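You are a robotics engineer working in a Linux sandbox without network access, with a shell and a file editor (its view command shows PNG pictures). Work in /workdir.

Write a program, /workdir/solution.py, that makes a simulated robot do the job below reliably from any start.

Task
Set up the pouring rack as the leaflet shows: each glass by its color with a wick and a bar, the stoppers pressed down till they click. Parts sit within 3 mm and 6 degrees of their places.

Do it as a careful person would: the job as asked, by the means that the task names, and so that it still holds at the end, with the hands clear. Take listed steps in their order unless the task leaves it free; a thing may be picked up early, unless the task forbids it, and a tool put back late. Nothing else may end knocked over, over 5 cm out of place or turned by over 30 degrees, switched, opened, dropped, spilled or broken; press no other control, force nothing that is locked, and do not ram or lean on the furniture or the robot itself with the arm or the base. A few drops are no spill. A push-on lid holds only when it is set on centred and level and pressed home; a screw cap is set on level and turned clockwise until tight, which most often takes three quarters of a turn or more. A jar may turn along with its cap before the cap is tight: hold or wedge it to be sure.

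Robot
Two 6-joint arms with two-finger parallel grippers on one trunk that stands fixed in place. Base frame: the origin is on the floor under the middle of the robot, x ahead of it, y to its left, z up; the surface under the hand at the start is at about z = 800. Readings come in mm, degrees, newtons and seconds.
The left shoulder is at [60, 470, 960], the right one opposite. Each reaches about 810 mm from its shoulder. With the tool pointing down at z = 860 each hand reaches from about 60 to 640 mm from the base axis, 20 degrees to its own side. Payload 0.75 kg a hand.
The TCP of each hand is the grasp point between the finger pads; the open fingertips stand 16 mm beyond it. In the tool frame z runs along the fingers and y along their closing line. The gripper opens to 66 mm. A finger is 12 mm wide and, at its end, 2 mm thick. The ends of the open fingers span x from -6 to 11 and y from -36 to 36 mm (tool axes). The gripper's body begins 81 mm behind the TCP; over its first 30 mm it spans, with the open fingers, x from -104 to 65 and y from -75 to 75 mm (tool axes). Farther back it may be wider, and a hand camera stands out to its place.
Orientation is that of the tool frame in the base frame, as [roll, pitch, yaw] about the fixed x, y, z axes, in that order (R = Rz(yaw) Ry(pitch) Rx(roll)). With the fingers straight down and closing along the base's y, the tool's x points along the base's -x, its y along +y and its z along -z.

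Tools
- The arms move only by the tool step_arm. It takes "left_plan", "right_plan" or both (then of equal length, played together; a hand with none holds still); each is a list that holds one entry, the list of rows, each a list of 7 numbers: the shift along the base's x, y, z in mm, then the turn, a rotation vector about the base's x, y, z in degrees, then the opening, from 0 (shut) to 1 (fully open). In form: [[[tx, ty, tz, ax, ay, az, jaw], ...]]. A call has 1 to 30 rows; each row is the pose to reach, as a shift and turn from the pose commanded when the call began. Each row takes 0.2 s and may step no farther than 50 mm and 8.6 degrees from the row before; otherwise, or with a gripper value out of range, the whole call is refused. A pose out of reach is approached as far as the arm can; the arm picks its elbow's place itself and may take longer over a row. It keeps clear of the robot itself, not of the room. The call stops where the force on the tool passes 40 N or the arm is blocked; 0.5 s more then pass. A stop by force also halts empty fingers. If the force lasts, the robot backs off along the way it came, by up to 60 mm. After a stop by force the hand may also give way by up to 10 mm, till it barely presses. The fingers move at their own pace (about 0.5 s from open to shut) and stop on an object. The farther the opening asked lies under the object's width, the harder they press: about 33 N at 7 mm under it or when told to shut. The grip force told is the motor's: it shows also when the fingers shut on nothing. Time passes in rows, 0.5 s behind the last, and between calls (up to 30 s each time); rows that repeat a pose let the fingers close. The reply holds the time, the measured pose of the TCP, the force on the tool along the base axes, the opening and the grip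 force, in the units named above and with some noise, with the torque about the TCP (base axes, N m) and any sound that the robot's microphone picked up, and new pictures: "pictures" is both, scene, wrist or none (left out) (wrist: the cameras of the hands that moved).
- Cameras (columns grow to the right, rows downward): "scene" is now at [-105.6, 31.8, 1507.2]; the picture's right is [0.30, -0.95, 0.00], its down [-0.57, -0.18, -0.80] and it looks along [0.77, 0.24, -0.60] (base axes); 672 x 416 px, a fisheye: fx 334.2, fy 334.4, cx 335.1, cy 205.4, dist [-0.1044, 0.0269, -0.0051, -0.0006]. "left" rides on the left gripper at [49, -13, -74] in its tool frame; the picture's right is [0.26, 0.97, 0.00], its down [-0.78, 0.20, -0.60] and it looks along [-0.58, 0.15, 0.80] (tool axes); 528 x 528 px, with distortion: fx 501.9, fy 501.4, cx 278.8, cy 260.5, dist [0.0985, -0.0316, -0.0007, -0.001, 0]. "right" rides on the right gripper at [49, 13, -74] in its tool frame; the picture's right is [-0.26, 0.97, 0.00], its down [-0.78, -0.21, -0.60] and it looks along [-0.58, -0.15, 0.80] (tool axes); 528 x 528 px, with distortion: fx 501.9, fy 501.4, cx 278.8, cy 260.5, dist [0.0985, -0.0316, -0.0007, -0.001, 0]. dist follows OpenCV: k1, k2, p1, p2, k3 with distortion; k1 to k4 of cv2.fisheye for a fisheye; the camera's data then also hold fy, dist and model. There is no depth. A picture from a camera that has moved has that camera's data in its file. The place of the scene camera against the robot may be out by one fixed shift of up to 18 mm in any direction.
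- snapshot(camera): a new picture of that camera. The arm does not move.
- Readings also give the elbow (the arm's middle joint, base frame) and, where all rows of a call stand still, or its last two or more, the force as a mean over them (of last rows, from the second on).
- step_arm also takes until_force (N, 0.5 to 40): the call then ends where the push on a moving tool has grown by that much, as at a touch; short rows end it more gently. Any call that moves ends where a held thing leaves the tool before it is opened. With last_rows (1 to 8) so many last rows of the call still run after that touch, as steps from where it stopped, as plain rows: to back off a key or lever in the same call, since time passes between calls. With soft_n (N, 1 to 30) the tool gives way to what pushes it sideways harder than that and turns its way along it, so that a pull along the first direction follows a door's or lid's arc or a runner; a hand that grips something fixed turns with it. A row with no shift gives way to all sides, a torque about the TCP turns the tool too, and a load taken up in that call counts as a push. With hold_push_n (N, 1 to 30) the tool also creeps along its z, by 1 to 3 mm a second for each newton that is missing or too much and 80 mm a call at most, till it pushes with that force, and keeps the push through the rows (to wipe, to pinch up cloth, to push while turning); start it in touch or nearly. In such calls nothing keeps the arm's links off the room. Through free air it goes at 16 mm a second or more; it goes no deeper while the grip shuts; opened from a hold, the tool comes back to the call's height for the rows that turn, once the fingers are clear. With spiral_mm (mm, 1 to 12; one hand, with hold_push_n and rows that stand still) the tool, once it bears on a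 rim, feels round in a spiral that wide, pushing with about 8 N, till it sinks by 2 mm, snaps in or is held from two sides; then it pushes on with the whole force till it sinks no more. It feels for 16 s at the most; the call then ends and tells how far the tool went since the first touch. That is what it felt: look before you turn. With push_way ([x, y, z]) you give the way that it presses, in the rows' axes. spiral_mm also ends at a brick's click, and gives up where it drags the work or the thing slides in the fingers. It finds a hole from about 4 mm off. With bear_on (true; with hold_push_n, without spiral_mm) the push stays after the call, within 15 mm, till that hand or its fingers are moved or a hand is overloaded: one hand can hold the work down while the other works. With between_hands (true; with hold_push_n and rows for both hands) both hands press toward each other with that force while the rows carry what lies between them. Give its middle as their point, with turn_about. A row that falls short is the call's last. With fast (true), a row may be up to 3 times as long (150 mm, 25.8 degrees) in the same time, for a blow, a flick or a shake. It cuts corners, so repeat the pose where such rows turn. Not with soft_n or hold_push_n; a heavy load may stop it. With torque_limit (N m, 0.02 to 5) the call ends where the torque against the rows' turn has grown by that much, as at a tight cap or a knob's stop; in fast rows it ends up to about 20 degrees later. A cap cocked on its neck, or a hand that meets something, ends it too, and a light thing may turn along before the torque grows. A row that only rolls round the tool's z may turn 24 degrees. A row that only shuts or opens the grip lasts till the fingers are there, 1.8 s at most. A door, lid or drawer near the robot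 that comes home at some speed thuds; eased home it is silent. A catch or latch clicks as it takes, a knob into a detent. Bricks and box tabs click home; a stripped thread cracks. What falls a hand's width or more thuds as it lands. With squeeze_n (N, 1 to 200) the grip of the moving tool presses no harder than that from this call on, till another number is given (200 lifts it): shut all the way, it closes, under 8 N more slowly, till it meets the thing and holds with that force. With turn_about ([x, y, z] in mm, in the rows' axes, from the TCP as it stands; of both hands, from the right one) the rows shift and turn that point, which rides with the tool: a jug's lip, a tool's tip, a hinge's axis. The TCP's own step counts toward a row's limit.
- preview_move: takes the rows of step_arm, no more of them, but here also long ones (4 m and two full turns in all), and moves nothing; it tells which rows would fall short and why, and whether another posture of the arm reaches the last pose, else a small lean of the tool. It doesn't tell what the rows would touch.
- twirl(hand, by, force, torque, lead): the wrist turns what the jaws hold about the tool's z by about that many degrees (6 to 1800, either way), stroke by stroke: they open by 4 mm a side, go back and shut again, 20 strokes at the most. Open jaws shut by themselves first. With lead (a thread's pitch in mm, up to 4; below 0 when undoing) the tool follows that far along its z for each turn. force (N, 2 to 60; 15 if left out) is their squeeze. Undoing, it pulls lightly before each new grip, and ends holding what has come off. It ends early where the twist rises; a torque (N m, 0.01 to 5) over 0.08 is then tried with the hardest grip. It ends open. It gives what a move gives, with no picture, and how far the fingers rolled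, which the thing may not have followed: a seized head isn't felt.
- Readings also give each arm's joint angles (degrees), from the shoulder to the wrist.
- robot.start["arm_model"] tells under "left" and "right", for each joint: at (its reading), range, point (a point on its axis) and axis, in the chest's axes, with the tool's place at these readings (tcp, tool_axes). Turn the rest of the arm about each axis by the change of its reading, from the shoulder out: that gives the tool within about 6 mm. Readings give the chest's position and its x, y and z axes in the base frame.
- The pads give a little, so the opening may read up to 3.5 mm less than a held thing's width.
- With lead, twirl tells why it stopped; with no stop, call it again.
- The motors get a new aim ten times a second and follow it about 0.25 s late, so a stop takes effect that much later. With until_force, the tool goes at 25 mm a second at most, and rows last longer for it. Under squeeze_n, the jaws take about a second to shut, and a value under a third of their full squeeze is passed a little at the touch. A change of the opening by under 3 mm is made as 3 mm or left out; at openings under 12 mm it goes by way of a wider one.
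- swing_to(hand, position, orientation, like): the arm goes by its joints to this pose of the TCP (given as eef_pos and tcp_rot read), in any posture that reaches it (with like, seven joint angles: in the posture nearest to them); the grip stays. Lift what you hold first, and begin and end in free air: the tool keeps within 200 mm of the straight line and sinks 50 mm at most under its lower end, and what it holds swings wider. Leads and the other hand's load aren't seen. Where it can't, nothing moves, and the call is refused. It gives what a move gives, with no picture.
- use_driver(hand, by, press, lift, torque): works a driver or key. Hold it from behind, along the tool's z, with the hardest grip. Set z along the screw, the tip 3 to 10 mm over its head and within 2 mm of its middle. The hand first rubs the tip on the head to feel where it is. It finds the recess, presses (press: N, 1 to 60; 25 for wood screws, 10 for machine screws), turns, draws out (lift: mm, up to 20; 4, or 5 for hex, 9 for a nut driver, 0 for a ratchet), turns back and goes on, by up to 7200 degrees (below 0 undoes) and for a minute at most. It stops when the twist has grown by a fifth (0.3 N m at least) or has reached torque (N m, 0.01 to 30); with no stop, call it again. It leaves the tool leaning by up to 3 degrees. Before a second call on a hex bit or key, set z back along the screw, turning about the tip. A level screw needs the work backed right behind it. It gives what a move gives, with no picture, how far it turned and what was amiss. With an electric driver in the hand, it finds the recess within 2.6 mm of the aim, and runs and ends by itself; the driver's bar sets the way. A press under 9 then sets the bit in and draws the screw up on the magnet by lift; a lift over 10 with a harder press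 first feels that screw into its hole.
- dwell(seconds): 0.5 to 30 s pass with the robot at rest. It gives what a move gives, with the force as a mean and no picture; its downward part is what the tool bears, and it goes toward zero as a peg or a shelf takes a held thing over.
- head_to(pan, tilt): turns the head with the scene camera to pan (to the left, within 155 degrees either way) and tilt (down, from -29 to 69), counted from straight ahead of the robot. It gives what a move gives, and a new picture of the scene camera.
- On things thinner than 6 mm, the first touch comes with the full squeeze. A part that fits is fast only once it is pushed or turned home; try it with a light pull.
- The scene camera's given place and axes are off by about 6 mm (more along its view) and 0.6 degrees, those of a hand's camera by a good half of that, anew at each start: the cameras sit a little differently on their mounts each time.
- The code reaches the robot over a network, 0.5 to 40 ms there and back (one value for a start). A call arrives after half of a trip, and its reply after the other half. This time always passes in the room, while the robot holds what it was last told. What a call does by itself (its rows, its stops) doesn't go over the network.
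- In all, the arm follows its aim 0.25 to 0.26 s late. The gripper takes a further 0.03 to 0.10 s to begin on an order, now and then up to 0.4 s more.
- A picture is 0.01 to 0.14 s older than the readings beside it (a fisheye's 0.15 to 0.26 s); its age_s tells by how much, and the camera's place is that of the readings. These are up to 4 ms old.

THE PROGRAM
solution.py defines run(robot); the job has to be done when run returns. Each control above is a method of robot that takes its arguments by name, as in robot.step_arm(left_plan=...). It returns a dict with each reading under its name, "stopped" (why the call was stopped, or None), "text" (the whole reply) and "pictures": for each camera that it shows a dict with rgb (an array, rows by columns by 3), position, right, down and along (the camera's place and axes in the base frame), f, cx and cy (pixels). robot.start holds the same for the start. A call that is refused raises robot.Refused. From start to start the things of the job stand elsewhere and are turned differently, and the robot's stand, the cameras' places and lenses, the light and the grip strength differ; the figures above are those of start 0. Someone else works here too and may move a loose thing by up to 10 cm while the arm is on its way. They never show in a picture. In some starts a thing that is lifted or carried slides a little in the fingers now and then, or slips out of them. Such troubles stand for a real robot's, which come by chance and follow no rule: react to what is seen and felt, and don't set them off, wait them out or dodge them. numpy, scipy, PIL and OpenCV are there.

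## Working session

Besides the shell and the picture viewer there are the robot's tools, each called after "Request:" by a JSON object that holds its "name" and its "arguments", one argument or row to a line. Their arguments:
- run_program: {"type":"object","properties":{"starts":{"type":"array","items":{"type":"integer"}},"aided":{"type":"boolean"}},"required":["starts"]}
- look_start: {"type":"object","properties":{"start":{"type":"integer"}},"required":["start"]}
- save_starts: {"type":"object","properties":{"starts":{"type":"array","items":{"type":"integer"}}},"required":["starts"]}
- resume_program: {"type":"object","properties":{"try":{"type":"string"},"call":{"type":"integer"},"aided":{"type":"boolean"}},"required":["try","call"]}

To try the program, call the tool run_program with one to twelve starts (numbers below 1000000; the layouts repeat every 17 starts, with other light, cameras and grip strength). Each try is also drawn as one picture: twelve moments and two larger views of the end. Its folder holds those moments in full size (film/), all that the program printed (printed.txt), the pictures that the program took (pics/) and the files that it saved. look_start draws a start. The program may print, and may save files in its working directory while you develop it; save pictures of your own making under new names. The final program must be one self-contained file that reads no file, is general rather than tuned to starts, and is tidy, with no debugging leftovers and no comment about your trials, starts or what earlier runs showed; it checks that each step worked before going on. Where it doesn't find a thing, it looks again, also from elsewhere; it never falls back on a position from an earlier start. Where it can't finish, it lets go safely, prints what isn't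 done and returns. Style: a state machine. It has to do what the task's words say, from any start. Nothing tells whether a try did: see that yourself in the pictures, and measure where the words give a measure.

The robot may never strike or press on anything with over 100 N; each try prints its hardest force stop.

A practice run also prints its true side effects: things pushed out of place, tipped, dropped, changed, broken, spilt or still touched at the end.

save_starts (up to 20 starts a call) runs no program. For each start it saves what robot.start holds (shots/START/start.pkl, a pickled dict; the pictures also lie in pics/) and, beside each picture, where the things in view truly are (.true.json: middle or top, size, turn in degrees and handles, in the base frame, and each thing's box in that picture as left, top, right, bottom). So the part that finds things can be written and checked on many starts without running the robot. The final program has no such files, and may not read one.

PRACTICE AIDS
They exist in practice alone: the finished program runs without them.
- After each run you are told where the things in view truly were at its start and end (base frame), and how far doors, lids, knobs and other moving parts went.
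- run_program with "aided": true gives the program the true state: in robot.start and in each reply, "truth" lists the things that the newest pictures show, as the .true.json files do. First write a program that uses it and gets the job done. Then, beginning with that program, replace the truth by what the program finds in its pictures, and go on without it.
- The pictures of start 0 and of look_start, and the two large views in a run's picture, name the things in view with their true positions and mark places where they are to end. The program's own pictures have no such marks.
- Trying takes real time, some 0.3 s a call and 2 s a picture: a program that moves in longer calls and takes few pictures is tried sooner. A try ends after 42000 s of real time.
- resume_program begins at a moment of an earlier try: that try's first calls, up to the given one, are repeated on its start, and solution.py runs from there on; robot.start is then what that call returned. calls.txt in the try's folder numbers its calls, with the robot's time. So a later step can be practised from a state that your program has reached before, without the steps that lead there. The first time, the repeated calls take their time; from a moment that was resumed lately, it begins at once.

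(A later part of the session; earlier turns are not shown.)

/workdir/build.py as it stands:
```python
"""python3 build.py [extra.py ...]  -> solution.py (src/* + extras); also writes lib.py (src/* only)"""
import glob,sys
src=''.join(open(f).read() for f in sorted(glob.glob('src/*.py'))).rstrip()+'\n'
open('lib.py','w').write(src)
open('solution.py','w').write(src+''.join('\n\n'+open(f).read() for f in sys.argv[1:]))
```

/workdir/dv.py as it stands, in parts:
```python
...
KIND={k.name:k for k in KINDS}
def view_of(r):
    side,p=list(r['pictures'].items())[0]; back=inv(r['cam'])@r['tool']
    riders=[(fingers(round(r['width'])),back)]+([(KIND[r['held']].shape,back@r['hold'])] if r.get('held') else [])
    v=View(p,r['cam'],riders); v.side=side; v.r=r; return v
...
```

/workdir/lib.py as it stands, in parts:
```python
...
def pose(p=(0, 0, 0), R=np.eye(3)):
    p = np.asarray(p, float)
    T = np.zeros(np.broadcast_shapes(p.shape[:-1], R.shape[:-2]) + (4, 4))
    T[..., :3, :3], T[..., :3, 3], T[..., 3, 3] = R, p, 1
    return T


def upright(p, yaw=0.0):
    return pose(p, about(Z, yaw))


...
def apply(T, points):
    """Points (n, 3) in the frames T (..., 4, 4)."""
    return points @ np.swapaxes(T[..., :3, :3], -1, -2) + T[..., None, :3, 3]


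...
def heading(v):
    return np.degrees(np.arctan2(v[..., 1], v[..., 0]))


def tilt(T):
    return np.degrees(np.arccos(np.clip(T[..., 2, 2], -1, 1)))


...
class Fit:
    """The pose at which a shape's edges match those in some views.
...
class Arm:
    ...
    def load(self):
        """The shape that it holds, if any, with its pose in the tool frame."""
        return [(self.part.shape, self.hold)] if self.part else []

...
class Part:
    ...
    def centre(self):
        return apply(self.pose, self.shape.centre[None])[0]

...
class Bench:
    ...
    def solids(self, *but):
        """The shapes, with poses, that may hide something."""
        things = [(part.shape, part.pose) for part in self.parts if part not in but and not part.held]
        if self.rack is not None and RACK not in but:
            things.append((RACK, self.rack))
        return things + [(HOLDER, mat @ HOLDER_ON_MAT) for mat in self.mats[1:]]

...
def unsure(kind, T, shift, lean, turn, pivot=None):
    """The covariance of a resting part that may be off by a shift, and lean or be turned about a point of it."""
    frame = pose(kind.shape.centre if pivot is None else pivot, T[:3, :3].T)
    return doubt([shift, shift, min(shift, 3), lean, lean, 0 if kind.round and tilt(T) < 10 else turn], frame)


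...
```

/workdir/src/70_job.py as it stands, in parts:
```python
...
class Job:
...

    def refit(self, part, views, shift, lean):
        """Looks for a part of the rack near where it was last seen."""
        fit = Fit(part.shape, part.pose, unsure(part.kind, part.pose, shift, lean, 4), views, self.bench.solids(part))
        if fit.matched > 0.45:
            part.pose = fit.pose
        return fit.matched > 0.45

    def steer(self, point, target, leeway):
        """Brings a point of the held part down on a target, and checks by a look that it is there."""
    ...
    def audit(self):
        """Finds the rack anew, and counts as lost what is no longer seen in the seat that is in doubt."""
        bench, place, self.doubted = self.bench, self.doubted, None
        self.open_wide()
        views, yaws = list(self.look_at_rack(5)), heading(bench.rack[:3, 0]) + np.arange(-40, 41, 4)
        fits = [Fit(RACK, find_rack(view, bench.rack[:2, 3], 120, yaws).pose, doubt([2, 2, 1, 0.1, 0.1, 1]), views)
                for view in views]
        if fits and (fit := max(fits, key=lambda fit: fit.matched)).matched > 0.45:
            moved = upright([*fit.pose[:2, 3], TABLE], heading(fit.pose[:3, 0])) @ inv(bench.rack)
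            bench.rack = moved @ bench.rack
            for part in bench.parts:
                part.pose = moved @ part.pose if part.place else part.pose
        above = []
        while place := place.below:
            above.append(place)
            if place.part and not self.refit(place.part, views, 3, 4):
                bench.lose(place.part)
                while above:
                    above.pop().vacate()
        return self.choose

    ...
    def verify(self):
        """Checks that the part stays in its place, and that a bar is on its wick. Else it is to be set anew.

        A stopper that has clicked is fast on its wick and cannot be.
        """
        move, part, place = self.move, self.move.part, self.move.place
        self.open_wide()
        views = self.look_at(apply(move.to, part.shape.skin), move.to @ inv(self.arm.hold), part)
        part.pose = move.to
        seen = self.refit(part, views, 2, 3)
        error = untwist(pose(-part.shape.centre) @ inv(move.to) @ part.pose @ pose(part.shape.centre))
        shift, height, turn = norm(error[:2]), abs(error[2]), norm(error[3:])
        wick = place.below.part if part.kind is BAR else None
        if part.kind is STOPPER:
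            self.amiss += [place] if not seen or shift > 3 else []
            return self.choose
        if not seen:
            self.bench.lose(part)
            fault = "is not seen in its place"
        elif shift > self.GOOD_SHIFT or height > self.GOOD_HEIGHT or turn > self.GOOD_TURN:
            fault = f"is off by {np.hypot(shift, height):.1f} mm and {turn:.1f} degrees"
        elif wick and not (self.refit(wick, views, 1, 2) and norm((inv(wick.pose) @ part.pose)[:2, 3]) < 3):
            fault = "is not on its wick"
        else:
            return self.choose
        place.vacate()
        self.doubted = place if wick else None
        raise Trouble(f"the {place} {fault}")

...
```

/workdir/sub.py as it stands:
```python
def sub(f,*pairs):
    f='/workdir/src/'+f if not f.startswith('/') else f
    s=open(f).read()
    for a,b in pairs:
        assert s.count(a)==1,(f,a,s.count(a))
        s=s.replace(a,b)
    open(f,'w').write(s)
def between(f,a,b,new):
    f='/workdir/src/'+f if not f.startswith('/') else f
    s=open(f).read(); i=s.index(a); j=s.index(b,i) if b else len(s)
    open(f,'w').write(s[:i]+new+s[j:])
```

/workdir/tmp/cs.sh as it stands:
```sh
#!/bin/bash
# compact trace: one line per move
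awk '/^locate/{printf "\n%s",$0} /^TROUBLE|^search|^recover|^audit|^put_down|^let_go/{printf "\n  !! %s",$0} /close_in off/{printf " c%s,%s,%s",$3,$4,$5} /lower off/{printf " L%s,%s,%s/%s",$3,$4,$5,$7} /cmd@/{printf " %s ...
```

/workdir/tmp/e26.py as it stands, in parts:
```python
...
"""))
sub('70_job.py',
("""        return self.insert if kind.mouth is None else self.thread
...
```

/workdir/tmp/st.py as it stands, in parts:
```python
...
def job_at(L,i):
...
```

```bash
cd /workdir; export OMP_NUM_THREADS=1 OPENBLAS_NUM_THREADS=1; python3 build.py rec.py dev.py; wc -l solution.py; cat dev.py; cat rec.py
```

```text
1940 solution.py
REPLAY=None
import time,builtins
TRACE=open('trace.txt','w')
def tr(*a): print(*a,file=TRACE,flush=True)
def f1(v): return '['+' '.join('%.1f'%x for x in np.ravel(v))+']'
_look=Arm.look
def look(self):
    n=len(self.robot.log); tk=self.taken
    try: return _look(self)
    finally:
        self.robot.log[n][2].update(cam=self.tool@self.cal.mount(),tool=self.tool,width=self.width,hold=self.hold,held=self.part and self.part.kind.name)
        if self.part: tr('   hold@%d'%n,f1(untwist(self.hold@JOB.move.grip.pose)),'w',self.width,'SLIDE' if self.taken is not tk else '')
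Arm.look=look
_fit=Fit.__init__
NAMES={id(RACK):'rack',id(MAT):'mat',id(LEAFLET):'leaflet',**{id(k.shape):k.name for k in KINDS}}
def fit(self,shape,guess,prior,views,things=(),**k):
    _fit(self,shape,guess,prior,views,things,**k); R=JOB.robot
    if R.tag not in('overview','calibrate','survey','search') and not k:
        d=np.r_[apply(self.pose,shape.centre[None])[0]-apply(guess,shape.centre[None])[0],rotvec(self.pose[:3,:3]@guess[:3,:3].T)]
        tr('     fit',NAMES[id(shape)],len(views),'%.2f/%.2f'%(self.matched,self.worst),f1(d))
        R.log[-1][2].setdefault('fits',[]).append((NAMES[id(shape)],self.pose,self.matched))
Fit.__init__=fit
_ci=Arm.close_in
def close_in(self,point,target,R,height):
    _ci(self,point,target,R,height); tr('   close_in off',f1(self.off(point,target)),'rot',f1(rotvec(self.tool[:3,:3]@R.T)),'F',self.force,'q',self.q.round())
Arm.close_in=close_in
_cmd=Arm.command
def command(self,rows,rest=2,**how):
    try: _cmd(self,rows,rest,**how)
    finally:
        r=self.robot.log[-1][2]; r.update(tool=self.tool,side=self.side)
        if how: tr('   cmd@%d'%(len(self.robot.log)-1),'spiral F',self.force)
        if r.get('heard'): tr('   cmd@%d'%(len(self.robot.log)-1),r.get('heard'),'F',self.force)
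Arm.command=command
_low=Arm.lower
def lower(self,point,target,**k):
    F=self.force; _low(self,point,target,**k); tr('   lower off',f1(self.off(point,target)),'dF %.1f'%(self.force-F))
Arm.lower=lower
_add=Calibration.add
def add(self,q,known,seen,cov):
    self.errs=getattr(self,'errs',[])+[norm(untwist(inv(known)@self.tool(q)@self.mount()@seen)[:3])]
    _add(self,q,known,seen,cov)
Calibration.add=add
def traced(name):
    f=getattr(Job,name)
    def g(self):
        self.robot.tag=name; t=time.process_time(); n=len(self.robot.log); m=self.move
        tr(f'{name}@{n-1}',*([m.part,m.arm.side,'w%.0f lean'%m.grip.width,round(np.degrees(np.arctan2(m.grip.pose[2,0],-m.grip.pose[2,2]))),'from',m.part.centre.round(),'tilt',tilt(m.part.pose).round(),'to',m.place or m.to[:3,3].round()] if name=='locate' else []))
        try: return f(self)
        except Trouble as e: tr('TROUBLE',name,len(self.robot.log)-1,e); raise
        except Exception as e:
            import traceback; tr('TROUBLE EXC',name,traceback.format_exc()); print('EXC',traceback.format_exc()[-600:]); raise
        finally:
            self.robot.log[-1][2]['bench']=dict(rack=self.bench.rack,mats=list(self.bench.mats),leaflet=self.bench.leaflet,parts=[(p.kind.name,p.pose,p.seat) for p in self.bench.parts if not p.held],placed=[bool(p.place) for p in self.bench.parts if not p.held])
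            self.robot.log[-1][2]['cal']={a.side:a.cal.params for a in self.arms}
            if name=='calibrate': tr('  ',*[f1(getattr(a.cal,'errs',[])) for a in self.arms])
            if time.process_time()-t>8: tr('   cpu %.0f'%(time.process_time()-t))
    g.__name__=name
    setattr(Job,name,g)
for name in 'overview calibrate survey choose locate pick carry thread slide insert probe seat release verify recover search audit finish put_down let_go'.split():
    if hasattr(Job,name): traced(name)
def run(robot):
    global JOB
    R=Rec(robot,REPLAY); JOB=Job(R)
    try: JOB.run()
    finally:
        R.save(); import resource; print('calls',len(R.log),'cpu %.0f'%time.process_time(),'MB',resource.getrusage(0).ru_maxrss>>10)
import pickle,glob,json
class Rec:
    """dev: records all replies; replays those of an earlier run up to a call"""
    def __init__(s,robot,replay=None):
        s.robot=robot; s.start=robot.start; s.Refused=robot.Refused; s.tag=''; s.old=[]
        if replay:
            d=f'/workdir/runs/{replay[0]}'; s.old=pickle.load(open(d+'/log.pkl','rb'))[:replay[1]+1]; s.start=s.old[0][2]
            s.index=[(json.load(open(j)),j[:-4]+'png') for j in glob.glob(d+'/pics/*.json') if 'true' not in j]
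        s.log=[('start',{},dict(s.start),'')]
    def full(s,p):
        return p if 'rgb' in p else {**p,'rgb':cv2.imread([f for j,f in s.index if j['position']==list(p['position']) and j.get('age_s')==p.get('age_s')][0])[...,::-1].copy()}
    def __getattr__(s,name):
        def call(**kw):
            if len(s.log)<len(s.old):
                n,_,r,_=s.old[len(s.log)]; assert n==name,(len(s.log),n,name)
                r={**r,'pictures':{k:s.full(p) for k,p in r.get('pictures',{}).items()}}
            else: r=getattr(s.robot,name)(**kw)
            lean={k:{**{a:b for a,b in p.items() if a!='rgb'},'jpg':1} for k,p in r.get('pictures',{}).items()}
            s.log.append((name,kw,{**r,'pictures':lean},s.tag)); return r
        return call
    def save(s): pickle.dump(s.log,open('log.pkl','wb'))
np.set_printoptions(suppress=True,linewidth=200,precision=2)
```

```bash
cd /workdir; grep -n "EXP 2 how" -A14 -B8 runs/027_start51/trace.txt | cut -c1-200; cat exp_marker.py
```

```text
163-   lower off [-0.6 -0.2 -2.8] dF 4.0
164-   lower off [-0.2 -0.8 -10.8] dF 0.0
165-   close_in off [-0.1 0.1 0.1] rot [-0.2 -0.4 0.6] F 1.78 q [-60.  38.  63.  20.  67. 120.]
166-   hold@428 [1.0 -0.0 -0.9 -0.2 -0.2 0.4] w 32.6 
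167-   lower off [0.7 -0.6 -1.2] dF -0.2
168-   lower off [-0.1 0.2 -0.5] dF 1.2
169-seat@433
170-release@433
171:EXP 2 how 2 l w34 19 looks 3 pecks 3 top [-0.1 0.2 -0.5] F 1.1 | [0 0 1] t1 | [-2  0  1] t3 | [-5  1  1] t7 | [-5  1  1] t7
172-verify@436
173-     fit marker 2 0.48/0.42 [0.6 0.4 1.1 -0.3 1.0 -0.7]
174-choose@441
175-locate@441 marker left w34 lean 12 from [411.  17. 866.] tilt 1.0 to marker
176-     fit marker 2 0.87/0.85 [-5.3 -0.0 -0.9 -1.1 -7.2 0.2]
177-pick@445
178-     fit marker 1 0.85/0.85 [-0.4 -0.1 0.1 0.1 0.1 -0.1]
179-   close_in off [0.3 -0.7 1.0] rot [-0.0 -0.2 0.4] F 1.59 q [-60.  37.  67.  19.  63. 121.]
180-   hold@455 [0.3 -0.0 -0.9 -0.4 0.4 0.1] w 32.6 
181-carry@455
182-   hold@457 [0.4 -0.0 -1.0 -0.5 0.3 0.1] w 32.6 
183-   hold@459 [0.4 -0.0 -1.1 -0.6 0.2 0.1] w 32.6 
184-     fit rack 2 0.76/0.72 [-0.1 -0.0 -0.3 0.0 -0.0 0.1]
185-probe@459
# dev experiment: marker only, again and again
CYCLES=16
_init=Job.__init__
def init(self,robot):
    _init(self,robot); self.steps=self.steps[-1:]; self.cycle=0; self.PATIENCE=40; self.TIME_LIMIT=1e5; self.rng=np.random.default_rng(1)
Job.__init__=init
def truth(self):
    rack=[x for x in self.robot.log[0][2]['truth'] if x['name']=='pouring rack'][0]
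    for x in self.robot.log[-1][2].get('truth',[]):
        if 'marker' in x['name']: return '%s t%s'%((np.array(x['centre'])-[*rack['centre'][:2],865]).astype(int),x['tilt'])
def release(self):
    arm,move=self.arm,self.move; how=self.cycle%3; before=truth(self); F=arm.push
    top=arm.off(arm.held(MARKER_HEAD),move.to[:3,3]+MARKER_HEAD)
    part=arm.part_with()
    if move.place: move.place.fill(part)
    if how==1: arm.command([np.zeros(6)],rest=5,squeeze_n=2)
    if how==2: arm.grip(arm.width+3.2)
    mid=truth(self)
    arm.opening=move.grip.opening; arm.command([np.zeros(6)]); after=truth(self)
    if how==1: arm.command([np.zeros(6)],rest=0,squeeze_n=200)
    arm.rise(45)
    pecks=sum(1 for k,x in enumerate(self.robot.log[self.n0:]) if x[0]=='snapshot' and x[3]=='probe')
    tr('EXP',self.cycle,'how',how,arm.side[0],'w%.0f'%move.grip.width,round(np.degrees(np.arctan2(move.grip.pose[2,0],-move.grip.pose[2,2]))),'looks',pecks,'pecks',PECKS[0],'top',f1(top),'F %.1f'%F,'|',before,'|',mid,'|',after,'|',truth(self))
    return self.verify if move.place else self.choose
release.__name__='release'; Job.release=release; traced('release')
PECKS=[0]; _steer=Job.steer
def steer(self,*a): PECKS[0]+=1; return _steer(self,*a)
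Job.steer=steer
_choose=Job.choose
def choose(self):
    place=self.steps[0][0]; self.n0=len(self.robot.log); PECKS[0]=0
    if place.part or self.failed==self.verify: self.cycle+=1; self.failed=None
    if self.cycle>=CYCLES: return self.finish
    place.vacate()
    for arm in self.arms:
        for g in MARKER.grips: self.planner.setbacks[place,arm,g]=self.rng.uniform(0,2.5)
    return _choose(self)
choose.__name__='choose'; Job.choose=choose
```

Request:
{"name": "run_program", "arguments": {
  "starts": [53],
  "aided": true
}}

```text
start 53: the program ran to its end; ended at 1261 s after 807 calls; force stops 0; side effects: none; picture: runs/028_start53/film.png
truly, at the start (base frame, mm): pouring rack middle [367.0, 32.0, 814.0], turned -89.0 degrees; pink votive glass middle [430.0, 205.0, 841.0], turned -84.0 degrees; votive wick middle [310.0, 427.0, 857.0], turned -84.0 degrees; wick bar middle [386.0, -128.0, 814.0], turned -1.0 degrees; teal votive glass middle [432.0, 478.0, 841.0], turned -38.0 degrees; votive wick middle [318.0, 350.0, 857.0], turned -84.0 degrees; wick bar middle [435.0, -223.0, 814.0], turned -83.0 degrees; yellow votive glass middle [421.0, 283.0, 841.0], turned -84.0 degrees; votive wick middle [327.0, 272.0, 857.0], turned -84.0 degrees; wick bar middle [395.0, -306.0, 814.0], turned -7.0 degrees; purple votive glass middle [442.0, 366.0, 841.0], turned 30.0 degrees; votive wick middle [335.0, 195.0, 857.0], turned -84.0 degrees; wick bar middle [420.0, -384.0, 814.0], turned 8.0 degrees; scent marker middle [373.0, -248.0, 857.0], turned 37.0 degrees; wick stopper middle [324.0, -206.0, 815.0], turned 18.0 degrees; wick stopper middle [275.0, -246.0, 815.0], turned -119.0 degrees
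truly, at the end (base frame, mm): pouring rack middle [367.0, 32.0, 814.0], turned -89.0 degrees; pink votive glass middle [415.0, 80.0, 849.0], turned 67.0 degrees; wick bar middle [319.0, 79.0, 882.0], turned 90.0 degrees; teal votive glass middle [414.0, -16.0, 849.0], turned -52.0 degrees; votive wick middle [320.0, -16.0, 871.0], turned 56.0 degrees; wick bar middle [416.0, 81.0, 882.0], turned -89.0 degrees; yellow votive glass middle [319.0, 79.0, 849.0], turned -129.0 degrees; wick bar middle [319.0, -16.0, 882.0], turned -89.0 degrees; purple votive glass middle [319.0, -16.0, 849.0], turned -75.0 degrees; wick bar middle [413.0, -16.0, 882.0], turned 91.0 degrees; scent marker middle [367.0, 32.0, 865.0], turned -89.0 degrees; glass board middle [372.0, 317.0, 804.0], turned -84.0 degrees; bar board middle [370.0, -289.0, 810.0], turned -86.0 degrees; rubber stamp middle [550.0, 330.0, 834.0], turned -90.0 degrees; paper creaser middle [574.0, 415.0, 803.0], turned -86.0 degrees
The rack is set up.
calls 808 cpu 70 MB 188
```

```bash
cd /workdir; cat tmp/st.py; cat dv.py | head -60; cat sub.py; cat tmp/fe.py; cd tmp; bash cs.sh ../runs/028_start53 | tail -40
```

```text
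"""job_at(run,i): the Job as it stood after call i"""
import sys,os; sys.path.insert(0,'/workdir'); sys.path.insert(0,'/workdir/tmp')
from dv import *
from scipy.optimize import least_squares
class Fake:
    class Refused(Exception): pass
    def __init__(s,start): s.start=start
def cal_params(L,arm):
    for n,kw,r,t in L[::-1]:
        if 'cal' in r: return r['cal'][arm.side]
    rows=[]
    for n,kw,r,t in L:
        if r.get('side')==arm.side and t not in('overview','calibrate') and 'tool' in r:
            arm.read(r); rows.append((arm.q,r['tool']))
    q,T=map(np.array,zip(*rows[::3]))
    p=least_squares(lambda p:np.r_[untwist(inv(T)@arm.cal.tool(q,p)).ravel(),1e-3*p],np.zeros(24)).x
    r=[r for n,kw,r,t in L if 'cam' in r and arm.side in r['pictures'] and t!='calibrate'][-1]
    p[18:]=untwist(inv(arm.cal.nominal_mount)@inv(r['tool'])@r['cam']); return p
def job_at(L,i):
    J=Job(Fake(L[0][2])); b=J.bench
    for arm in J.arms:
        arm.cal.params=cal_params(L,arm)
        arm.read([r for n,kw,r,t in L[:i+1] if arm.side+'_eef_pos' in r][-1]); arm.sounds=[]
    J.arm=[a for a in J.arms if a.side==[r['side'] for n,kw,r,t in L[:i+1] if 'side' in r][-1]][0]
    B=[r['bench'] for n,kw,r,t in L[:i+1] if 'bench' in r][-1]; b.rack,b.mats,b.leaflet=B['rack'],B['mats'],B['leaflet']
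    for (k,T,s),placed in zip(B['parts'],B['placed']):
        p=Part(KIND[k],T); p.seat=s; b.parts.append(p)
        if placed:
            pl=min((pl for st in J.steps for pl in st if pl.kind is p.kind),key=lambda pl:norm((b.rack@pl.local-T)[:3,3])); pl.part=p; p.place=pl
    return J
"""dev drawing helpers"""
import sys; sys.path.insert(0,'/workdir')
from lib import *
import pickle,time
np.set_printoptions(suppress=True,linewidth=200,precision=2)
def load(run):
    import glob
    f=(glob.glob(f'/workdir/runs/{run}/log.pkl')+glob.glob(f'/workdir/runs/{run}*/log.pkl'))[0]; L=pickle.load(open(f,'rb'))
    for n,kw,r,t in L[1:]:
        for k,p in r.get('pictures',{}).items():
            if 'jpg' in p: r['pictures'][k]=Lazy(p,f)
    return L
class Lazy(dict):
    def __init__(s,p,f): dict.__init__(s,p); s.f=f
    def __missing__(s,k):
        assert k=='rgb'
        import glob,json,os
        d=os.path.dirname(s.f)
        if d not in INDEX: INDEX[d]=[(json.load(open(j)),j[:-4]+'png') for j in glob.glob(d+'/pics/*.json') if 'true' not in j]
        return cv2.imread([f for j,f in INDEX[d] if j['position']==list(s['position']) and j.get('age_s')==s.get('age_s')][0])[...,::-1].copy()
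INDEX={}
def head(s):
    import glob
    return load(glob.glob(f'/workdir/runs/01[34]_start{s}')[0].split('/')[-1])
def draw(view,items,zoom=1,crop=None,things=(),text=None,flip=False):
    im=(view.image>>8).astype(np.uint8); o=np.zeros(2)
    if crop is not None:
        c,h=crop; o=np.rint(np.array(c)-h); im=cv2.warpAffine(im,np.float32([[1,0,-o[0]],[0,1,-o[1]]]),(2*h,2*h))
    im=cv2.resize(im,None,fx=zoom,fy=zoom,interpolation=cv2.INTER_CUBIC)
    cols=[(255,0,255),(0,255,0),(0,200,255),(255,255,0)]
    for k,(shape,T) in enumerate(items):
        e=view.outline(shape,T,things) if isinstance(shape,Shape) else shape
        if len(e)==0: continue
        for p in (view.project(apply(T,e[:,:3]))-o+.5)*zoom-.5:
            if abs(p).max()<1e4: cv2.circle(im,(int(p[0]*16),int(p[1]*16)),14,cols[k%4],-1,cv2.LINE_AA,4)
    if flip: im=np.ascontiguousarray(im[::-1,::-1])
    if text: cv2.putText(im,text,(4,14),0,.45,(255,255,0),1,cv2.LINE_AA)
    return im
def sheet(ims,out,cols=3):
    h=max(i.shape[0] for i in ims);w=max(i.shape[1] for i in ims); rows=(len(ims)+cols-1)//cols
    S=np.zeros((rows*h,min(cols,len(ims))*w,3),np.uint8)
    for k,i in enumerate(ims): S[k//cols*h:k//cols*h+i.shape[0],k%cols*w:k%cols*w+i.shape[1]]=i
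    cv2.imwrite(out,S[...,::-1])
KIND={k.name:k for k in KINDS}
def view_of(r):
    side,p=list(r['pictures'].items())[0]; back=inv(r['cam'])@r['tool']
    riders=[(fingers(round(r['width'])),back)]+([(KIND[r['held']].shape,back@r['hold'])] if r.get('held') else [])
    v=View(p,r['cam'],riders); v.side=side; v.r=r; return v
def views_of(L,tag): return [view_of(r) for n,kw,r,t in L if t==tag and 'cam' in r]
def sub(f,*pairs):
    f='/workdir/src/'+f if not f.startswith('/') else f
    s=open(f).read()
    for a,b in pairs:
        assert s.count(a)==1,(f,a,s.count(a))
        s=s.replace(a,b)
    open(f,'w').write(s)
def between(f,a,b,new):
    f='/workdir/src/'+f if not f.startswith('/') else f
    s=open(f).read(); i=s.index(a); j=s.index(b,i) if b else len(s)
    open(f,'w').write(s[:i]+new+s[j:])
"""fe.py RUNS: last true lateral errors against the rack (and the glass)"""
from st import *
tot={}
for run in sys.argv[1:]:
    L=load(run); last={}; rack=None
    for n,kw,r,t in L:
        for x in r.get('truth',[]):
            if x['name']=='pouring rack': rack=x
        if rack is None: continue
        T=upright(rack['centre'],rack['yaw'])
        for x in r.get('truth',[]):
            k=x['name'].split()[-1]
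            if k not in KIND: continue
            p=apply(inv(T),np.array([x['centre']]))[0]; s=tuple(np.sign(p[:2])*48*(k!='marker'))
            if norm(p[:2]-s)<12: last[k,s]=(p[:2]-s,p[2]+14,x['tilt'],wrap(x['yaw']-rack['yaw'],180))
    out=run[-2:]+' '
    for k in ('glass','wick','bar','stopper','marker'):
        e=[(norm(v[0]),norm(v[0]-last.get(('glass',s),v)[0]),v) for (kk,s),v in last.items() if kk==k]
        tot.setdefault(k,[]).extend(x[:2] for x in e)
        out+=f' {k[0]}:'+','.join('%.1f'%a+('/%.1f'%b if k in('bar','stopper') else '')+(f'y{v[3]:.0f}' if k in('bar','marker') and abs(v[3])>2 else '')+(f't{v[2]}' if v[2]>2 else '') for a,b,v in e)
    print(out)
print({k:np.sqrt(np.mean(np.square(v),0)).round(2).tolist() for k,v in tot.items() if v})

@111 teal glass left w50 lean -15 to glass c-0.1,-1.2,-0.5 c-0.4,0.1,0.0 L0.3,-0.6,-0.3/-0.2 V0.93/0.92:0.0,0.5,-0.4,-0.0,-0.0,0.0
@147 pink glass left w50 lean 0 to glass c0.4,0.6,-0.1 c0.2,0.0,0.6 L-0.0,-0.3,0.1/2.1 V0.95/0.94:0.2,0.3,-0.1,-0.1,-0.1,-0.0
@182 purple glass left w50 lean 0 to glass c0.6,0.5,-0.4 c0.4,-0.6,0.6 L0.3,-0.7,0.1/0.5 V0.90/0.89:-0.4,0.5,-0.4,-0.1,-0.0,-0.0
@216 yellow glass left w50 lean 0 to glass c0.1,0.5,-0.5 c0.2,-0.2,0.2 L-0.4,0.4,0.0/2.1 V0.97/0.97:0.5,-0.4,-0.3,-0.0,-0.0,0.0
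@250 teal wick left w3 lean 12 to wick c0.2,0.4,-0.6 c0.7,-0.8,0.6 L0.7,-0.7,-0.2/-0.2 V0.84/0.81:-0.7,0.4,-0.2,0.5,0.1,0.0
@284 pink wick left w3 lean 0 to wick c0.6,-0.1,-0.6 c3.4,-1.7,-1.3 c-2.8,2.7,-0.5 c-0.3,0.7,-1.4 L-0.3,0.3,-0.8/5.6 V0.79/0.65:0.0,-0.2,-0.6,-0.0,-0.0,0.0
@330 yellow wick left w3 lean 0 to wick c1.1,-0.2,0.3 c-0.2,0.4,-0.4 L-0.1,0.4,0.3/2.6 V0.83/0.82:-0.8,0.1,0.3,-0.2,-0.0,-0.0
@365 purple wick left w3 lean 0 to wick c-0.4,0.2,0.5 c0.5,-0.7,2.2 L0.5,-0.7,-0.4/-0.6 V0.89/0.88:0.3,0.5,1.3,-0.1,0.4,0.0
@399 yellow bar right w11 lean 24 tilt 3.0 to bar c-1.2,0.1,-0.2 c0.4,0.4,-0.0 L0.9,0.3,1.6/-0.5 c0.2,0.2,0.2 L0.2,-0.1,0.5/-0.2 V0.89/0.88:-0.1,-0.0,-0.7,-0.1,-1.6,-0.4
@445 purple bar right w11 lean 12 to bar c0.3,0.5,-0.5 c0.1,0.2,-0.3 L0.3,-0.2,1.0/-0.0 c-0.7,-0.0,0.5 L-0.0,-0.2,-0.7/0.3 V0.88/0.84:-0.4,-0.1,-0.9,-1.0,-1.4,0.7
@487 pink bar right w11 lean 35 to bar c-0.2,-0.1,-0.5 c0.2,0.3,1.2 L1.1,-0.1,1.1/-0.1 c0.6,0.1,1.4 L0.2,-0.3,-1.1/0.6 V0.86/0.84:0.0,0.6,0.4,0.2,-1.7,0.3
@528 teal bar right w11 lean 12 to bar c-0.6,0.0,-0.0 c-0.7,0.6,0.2 L0.5,-0.6,0.1/-0.1 c-0.2,0.8,0.9 L-0.6,0.4,0.6/-0.3 V0.85/0.82:0.7,-0.4,-0.3,0.2,-0.5,-0.1
@573 purple stopper right w16 lean 24 to stopper c0.1,0.4,-0.1 c-0.5,-0.2,0.6 L0.4,0.8,0.1/-0.2 c-0.1,-0.3,0.2 L-0.3,-0.1,-0.8/0.2 snap15.04 V0.71/0.61:0.5,-0.3,1.2,-0.6,-1.0,0.0
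@622 pink stopper right w16 lean 35 to stopper c0.7,-0.1,-0.1 c-0.1,0.0,0.5 L0.7,-0.0,1.8/-0.7 c-0.9,0.1,-1.2 L-1.4,-0.1,-1.0/0.7 snap14.44 V0.82/0.78:0.6,0.2,1.8,0.3,-0.3,-0.0
@670 teal stopper right w16 lean 24 to stopper c-0.6,-0.1,-0.1 c-0.1,0.3,0.6 L0.5,0.2,1.9/0.0 c0.5,1.1,0.3 L0.0,0.5,-1.2/0.9 snap9.04 V0.75/0.72:-1.4,0.3,0.1,-0.0,0.3,-0.0
@717 yellow stopper right w16 lean 24 to stopper c-0.1,-0.2,-0.1 c-0.6,-0.0,-0.7 L1.1,0.2,1.0/0.2 c-0.5,0.4,-0.9 L-1.3,-0.3,-1.5/0.8 snap14.78 V0.71/0.69:-0.3,0.3,1.0,-0.1,0.6,-0.0
@766 marker right w34 lean 19 to marker c0.2,0.4,1.1 c-0.3,0.8,1.8 L-0.5,0.1,-3.2/1.5 L0.1,-0.1,-0.0/-0.0 V0.90/0.90:0.3,0.0,-0.0,-0.0,-0.0,0.5
```

```bash
cd /workdir/tmp; export OMP_NUM_THREADS=1 OPENBLAS_NUM_THREADS=1; cat > vf.py <<'E'
"""vf.py RUNS: verify fits with both priors"""
from st import *
for run in sys.argv[1:]:
    L=load(run); i=0; out=[]
    while i<len(L):
        if L[i][3]=='verify':
            j=i
            while j<len(L) and L[j][3]=='verify': j+=1
            views=[view_of(r) for n,kw,r,t in L[i:j] if 'cam' in r]
            fits=[f for n,kw,r,t in L[i:j] for f in r.get('fits',[])]
            if fits and len(views)==2:
                J=job_at(L,i-1); kind=KIND[fits[0][0]]
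                part=min((p for p in J.bench.parts if p.kind is kind),key=lambda p:norm((p.pose-fits[0][1])[:3,3]))
                T=upright(part.pose[:3,3],heading(part.pose[:3,0])); things=J.bench.solids(part)
                res=[]
                for prior in (unsure(kind,T,2,3,4),unsure(kind,T,1,7,4,0*Z)):
                    f=Fit(kind.shape,T,prior,views,things); res.append((f.matched,tilt(f.pose),norm(apply(f.pose-T,kind.shape.centre[None])[0,:2])))
                res=np.array(res)
                if abs(res[0,1]-res[1,1])>1.5 or res[:,1].max()>3 or res[:,0].min()<0.5: print(run,i,kind.name,res.round(2).tolist())
                out.append(1)
            i=j
        else: i+=1
    print(run,len(out))
E
nproc; for r in 027_start51 027_start49 027_start42 028_start53 025_start37 025_start46 025_start50 025_start44; do python3 vf.py $r & done; wait
```

```text
1
025_start44 17
028_start53 17
027_start51 437 marker [[0.49, 4.13, 2.35], [0.89, 6.39, 5.66]]
027_start51 16
027_start49 567 marker [[0.91, 6.29, 5.33], [0.46, 9.36, 8.2]]
027_start49 16
025_start37 17
027_start42 352 marker [[0.88, 2.02, 1.42], [0.89, 0.26, 0.2]]
027_start42 16
025_start46 17
025_start50 649 bar [[0.82, 1.43, 0.64], [0.72, 3.19, 0.4]]
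025_start50 17
```

```bash
cd /workdir; export OMP_NUM_THREADS=1 OPENBLAS_NUM_THREADS=1; python3 - <<'E'
from sub import *
between('70_job.py','    def refit(','    def steer(','''    def refit(self, part, views, shift, lean, tipping=False):
        """Looks for a part of the rack near where it was last seen, and with `tipping` also as tipped on its foot."""
        kind, T, things = part.kind, part.pose, self.bench.solids(part)
        fit = Fit(kind.shape, T, unsure(kind, T, shift, lean, 4), views, things)
        if tipping:
            tipped = Fit(kind.shape, T, unsure(kind, T, 1, 7, 4, 0 * Z), views, things)
            fit = tipped if tipped.matched > fit.matched + 0.06 else fit
        if fit.matched > 0.45:
            part.pose = fit.pose
        return fit.matched > 0.45

''')
sub('70_job.py',("seen = self.refit(part, views, 2, 3)","seen = self.refit(part, views, 2, 3, tipping=True)"),
 ("not self.refit(place.part, views, 3, 4)","not self.refit(place.part, views, 3, 4, tipping=True)"))
E
python3 build.py rec.py dev.py
```

```text
(no output)
```

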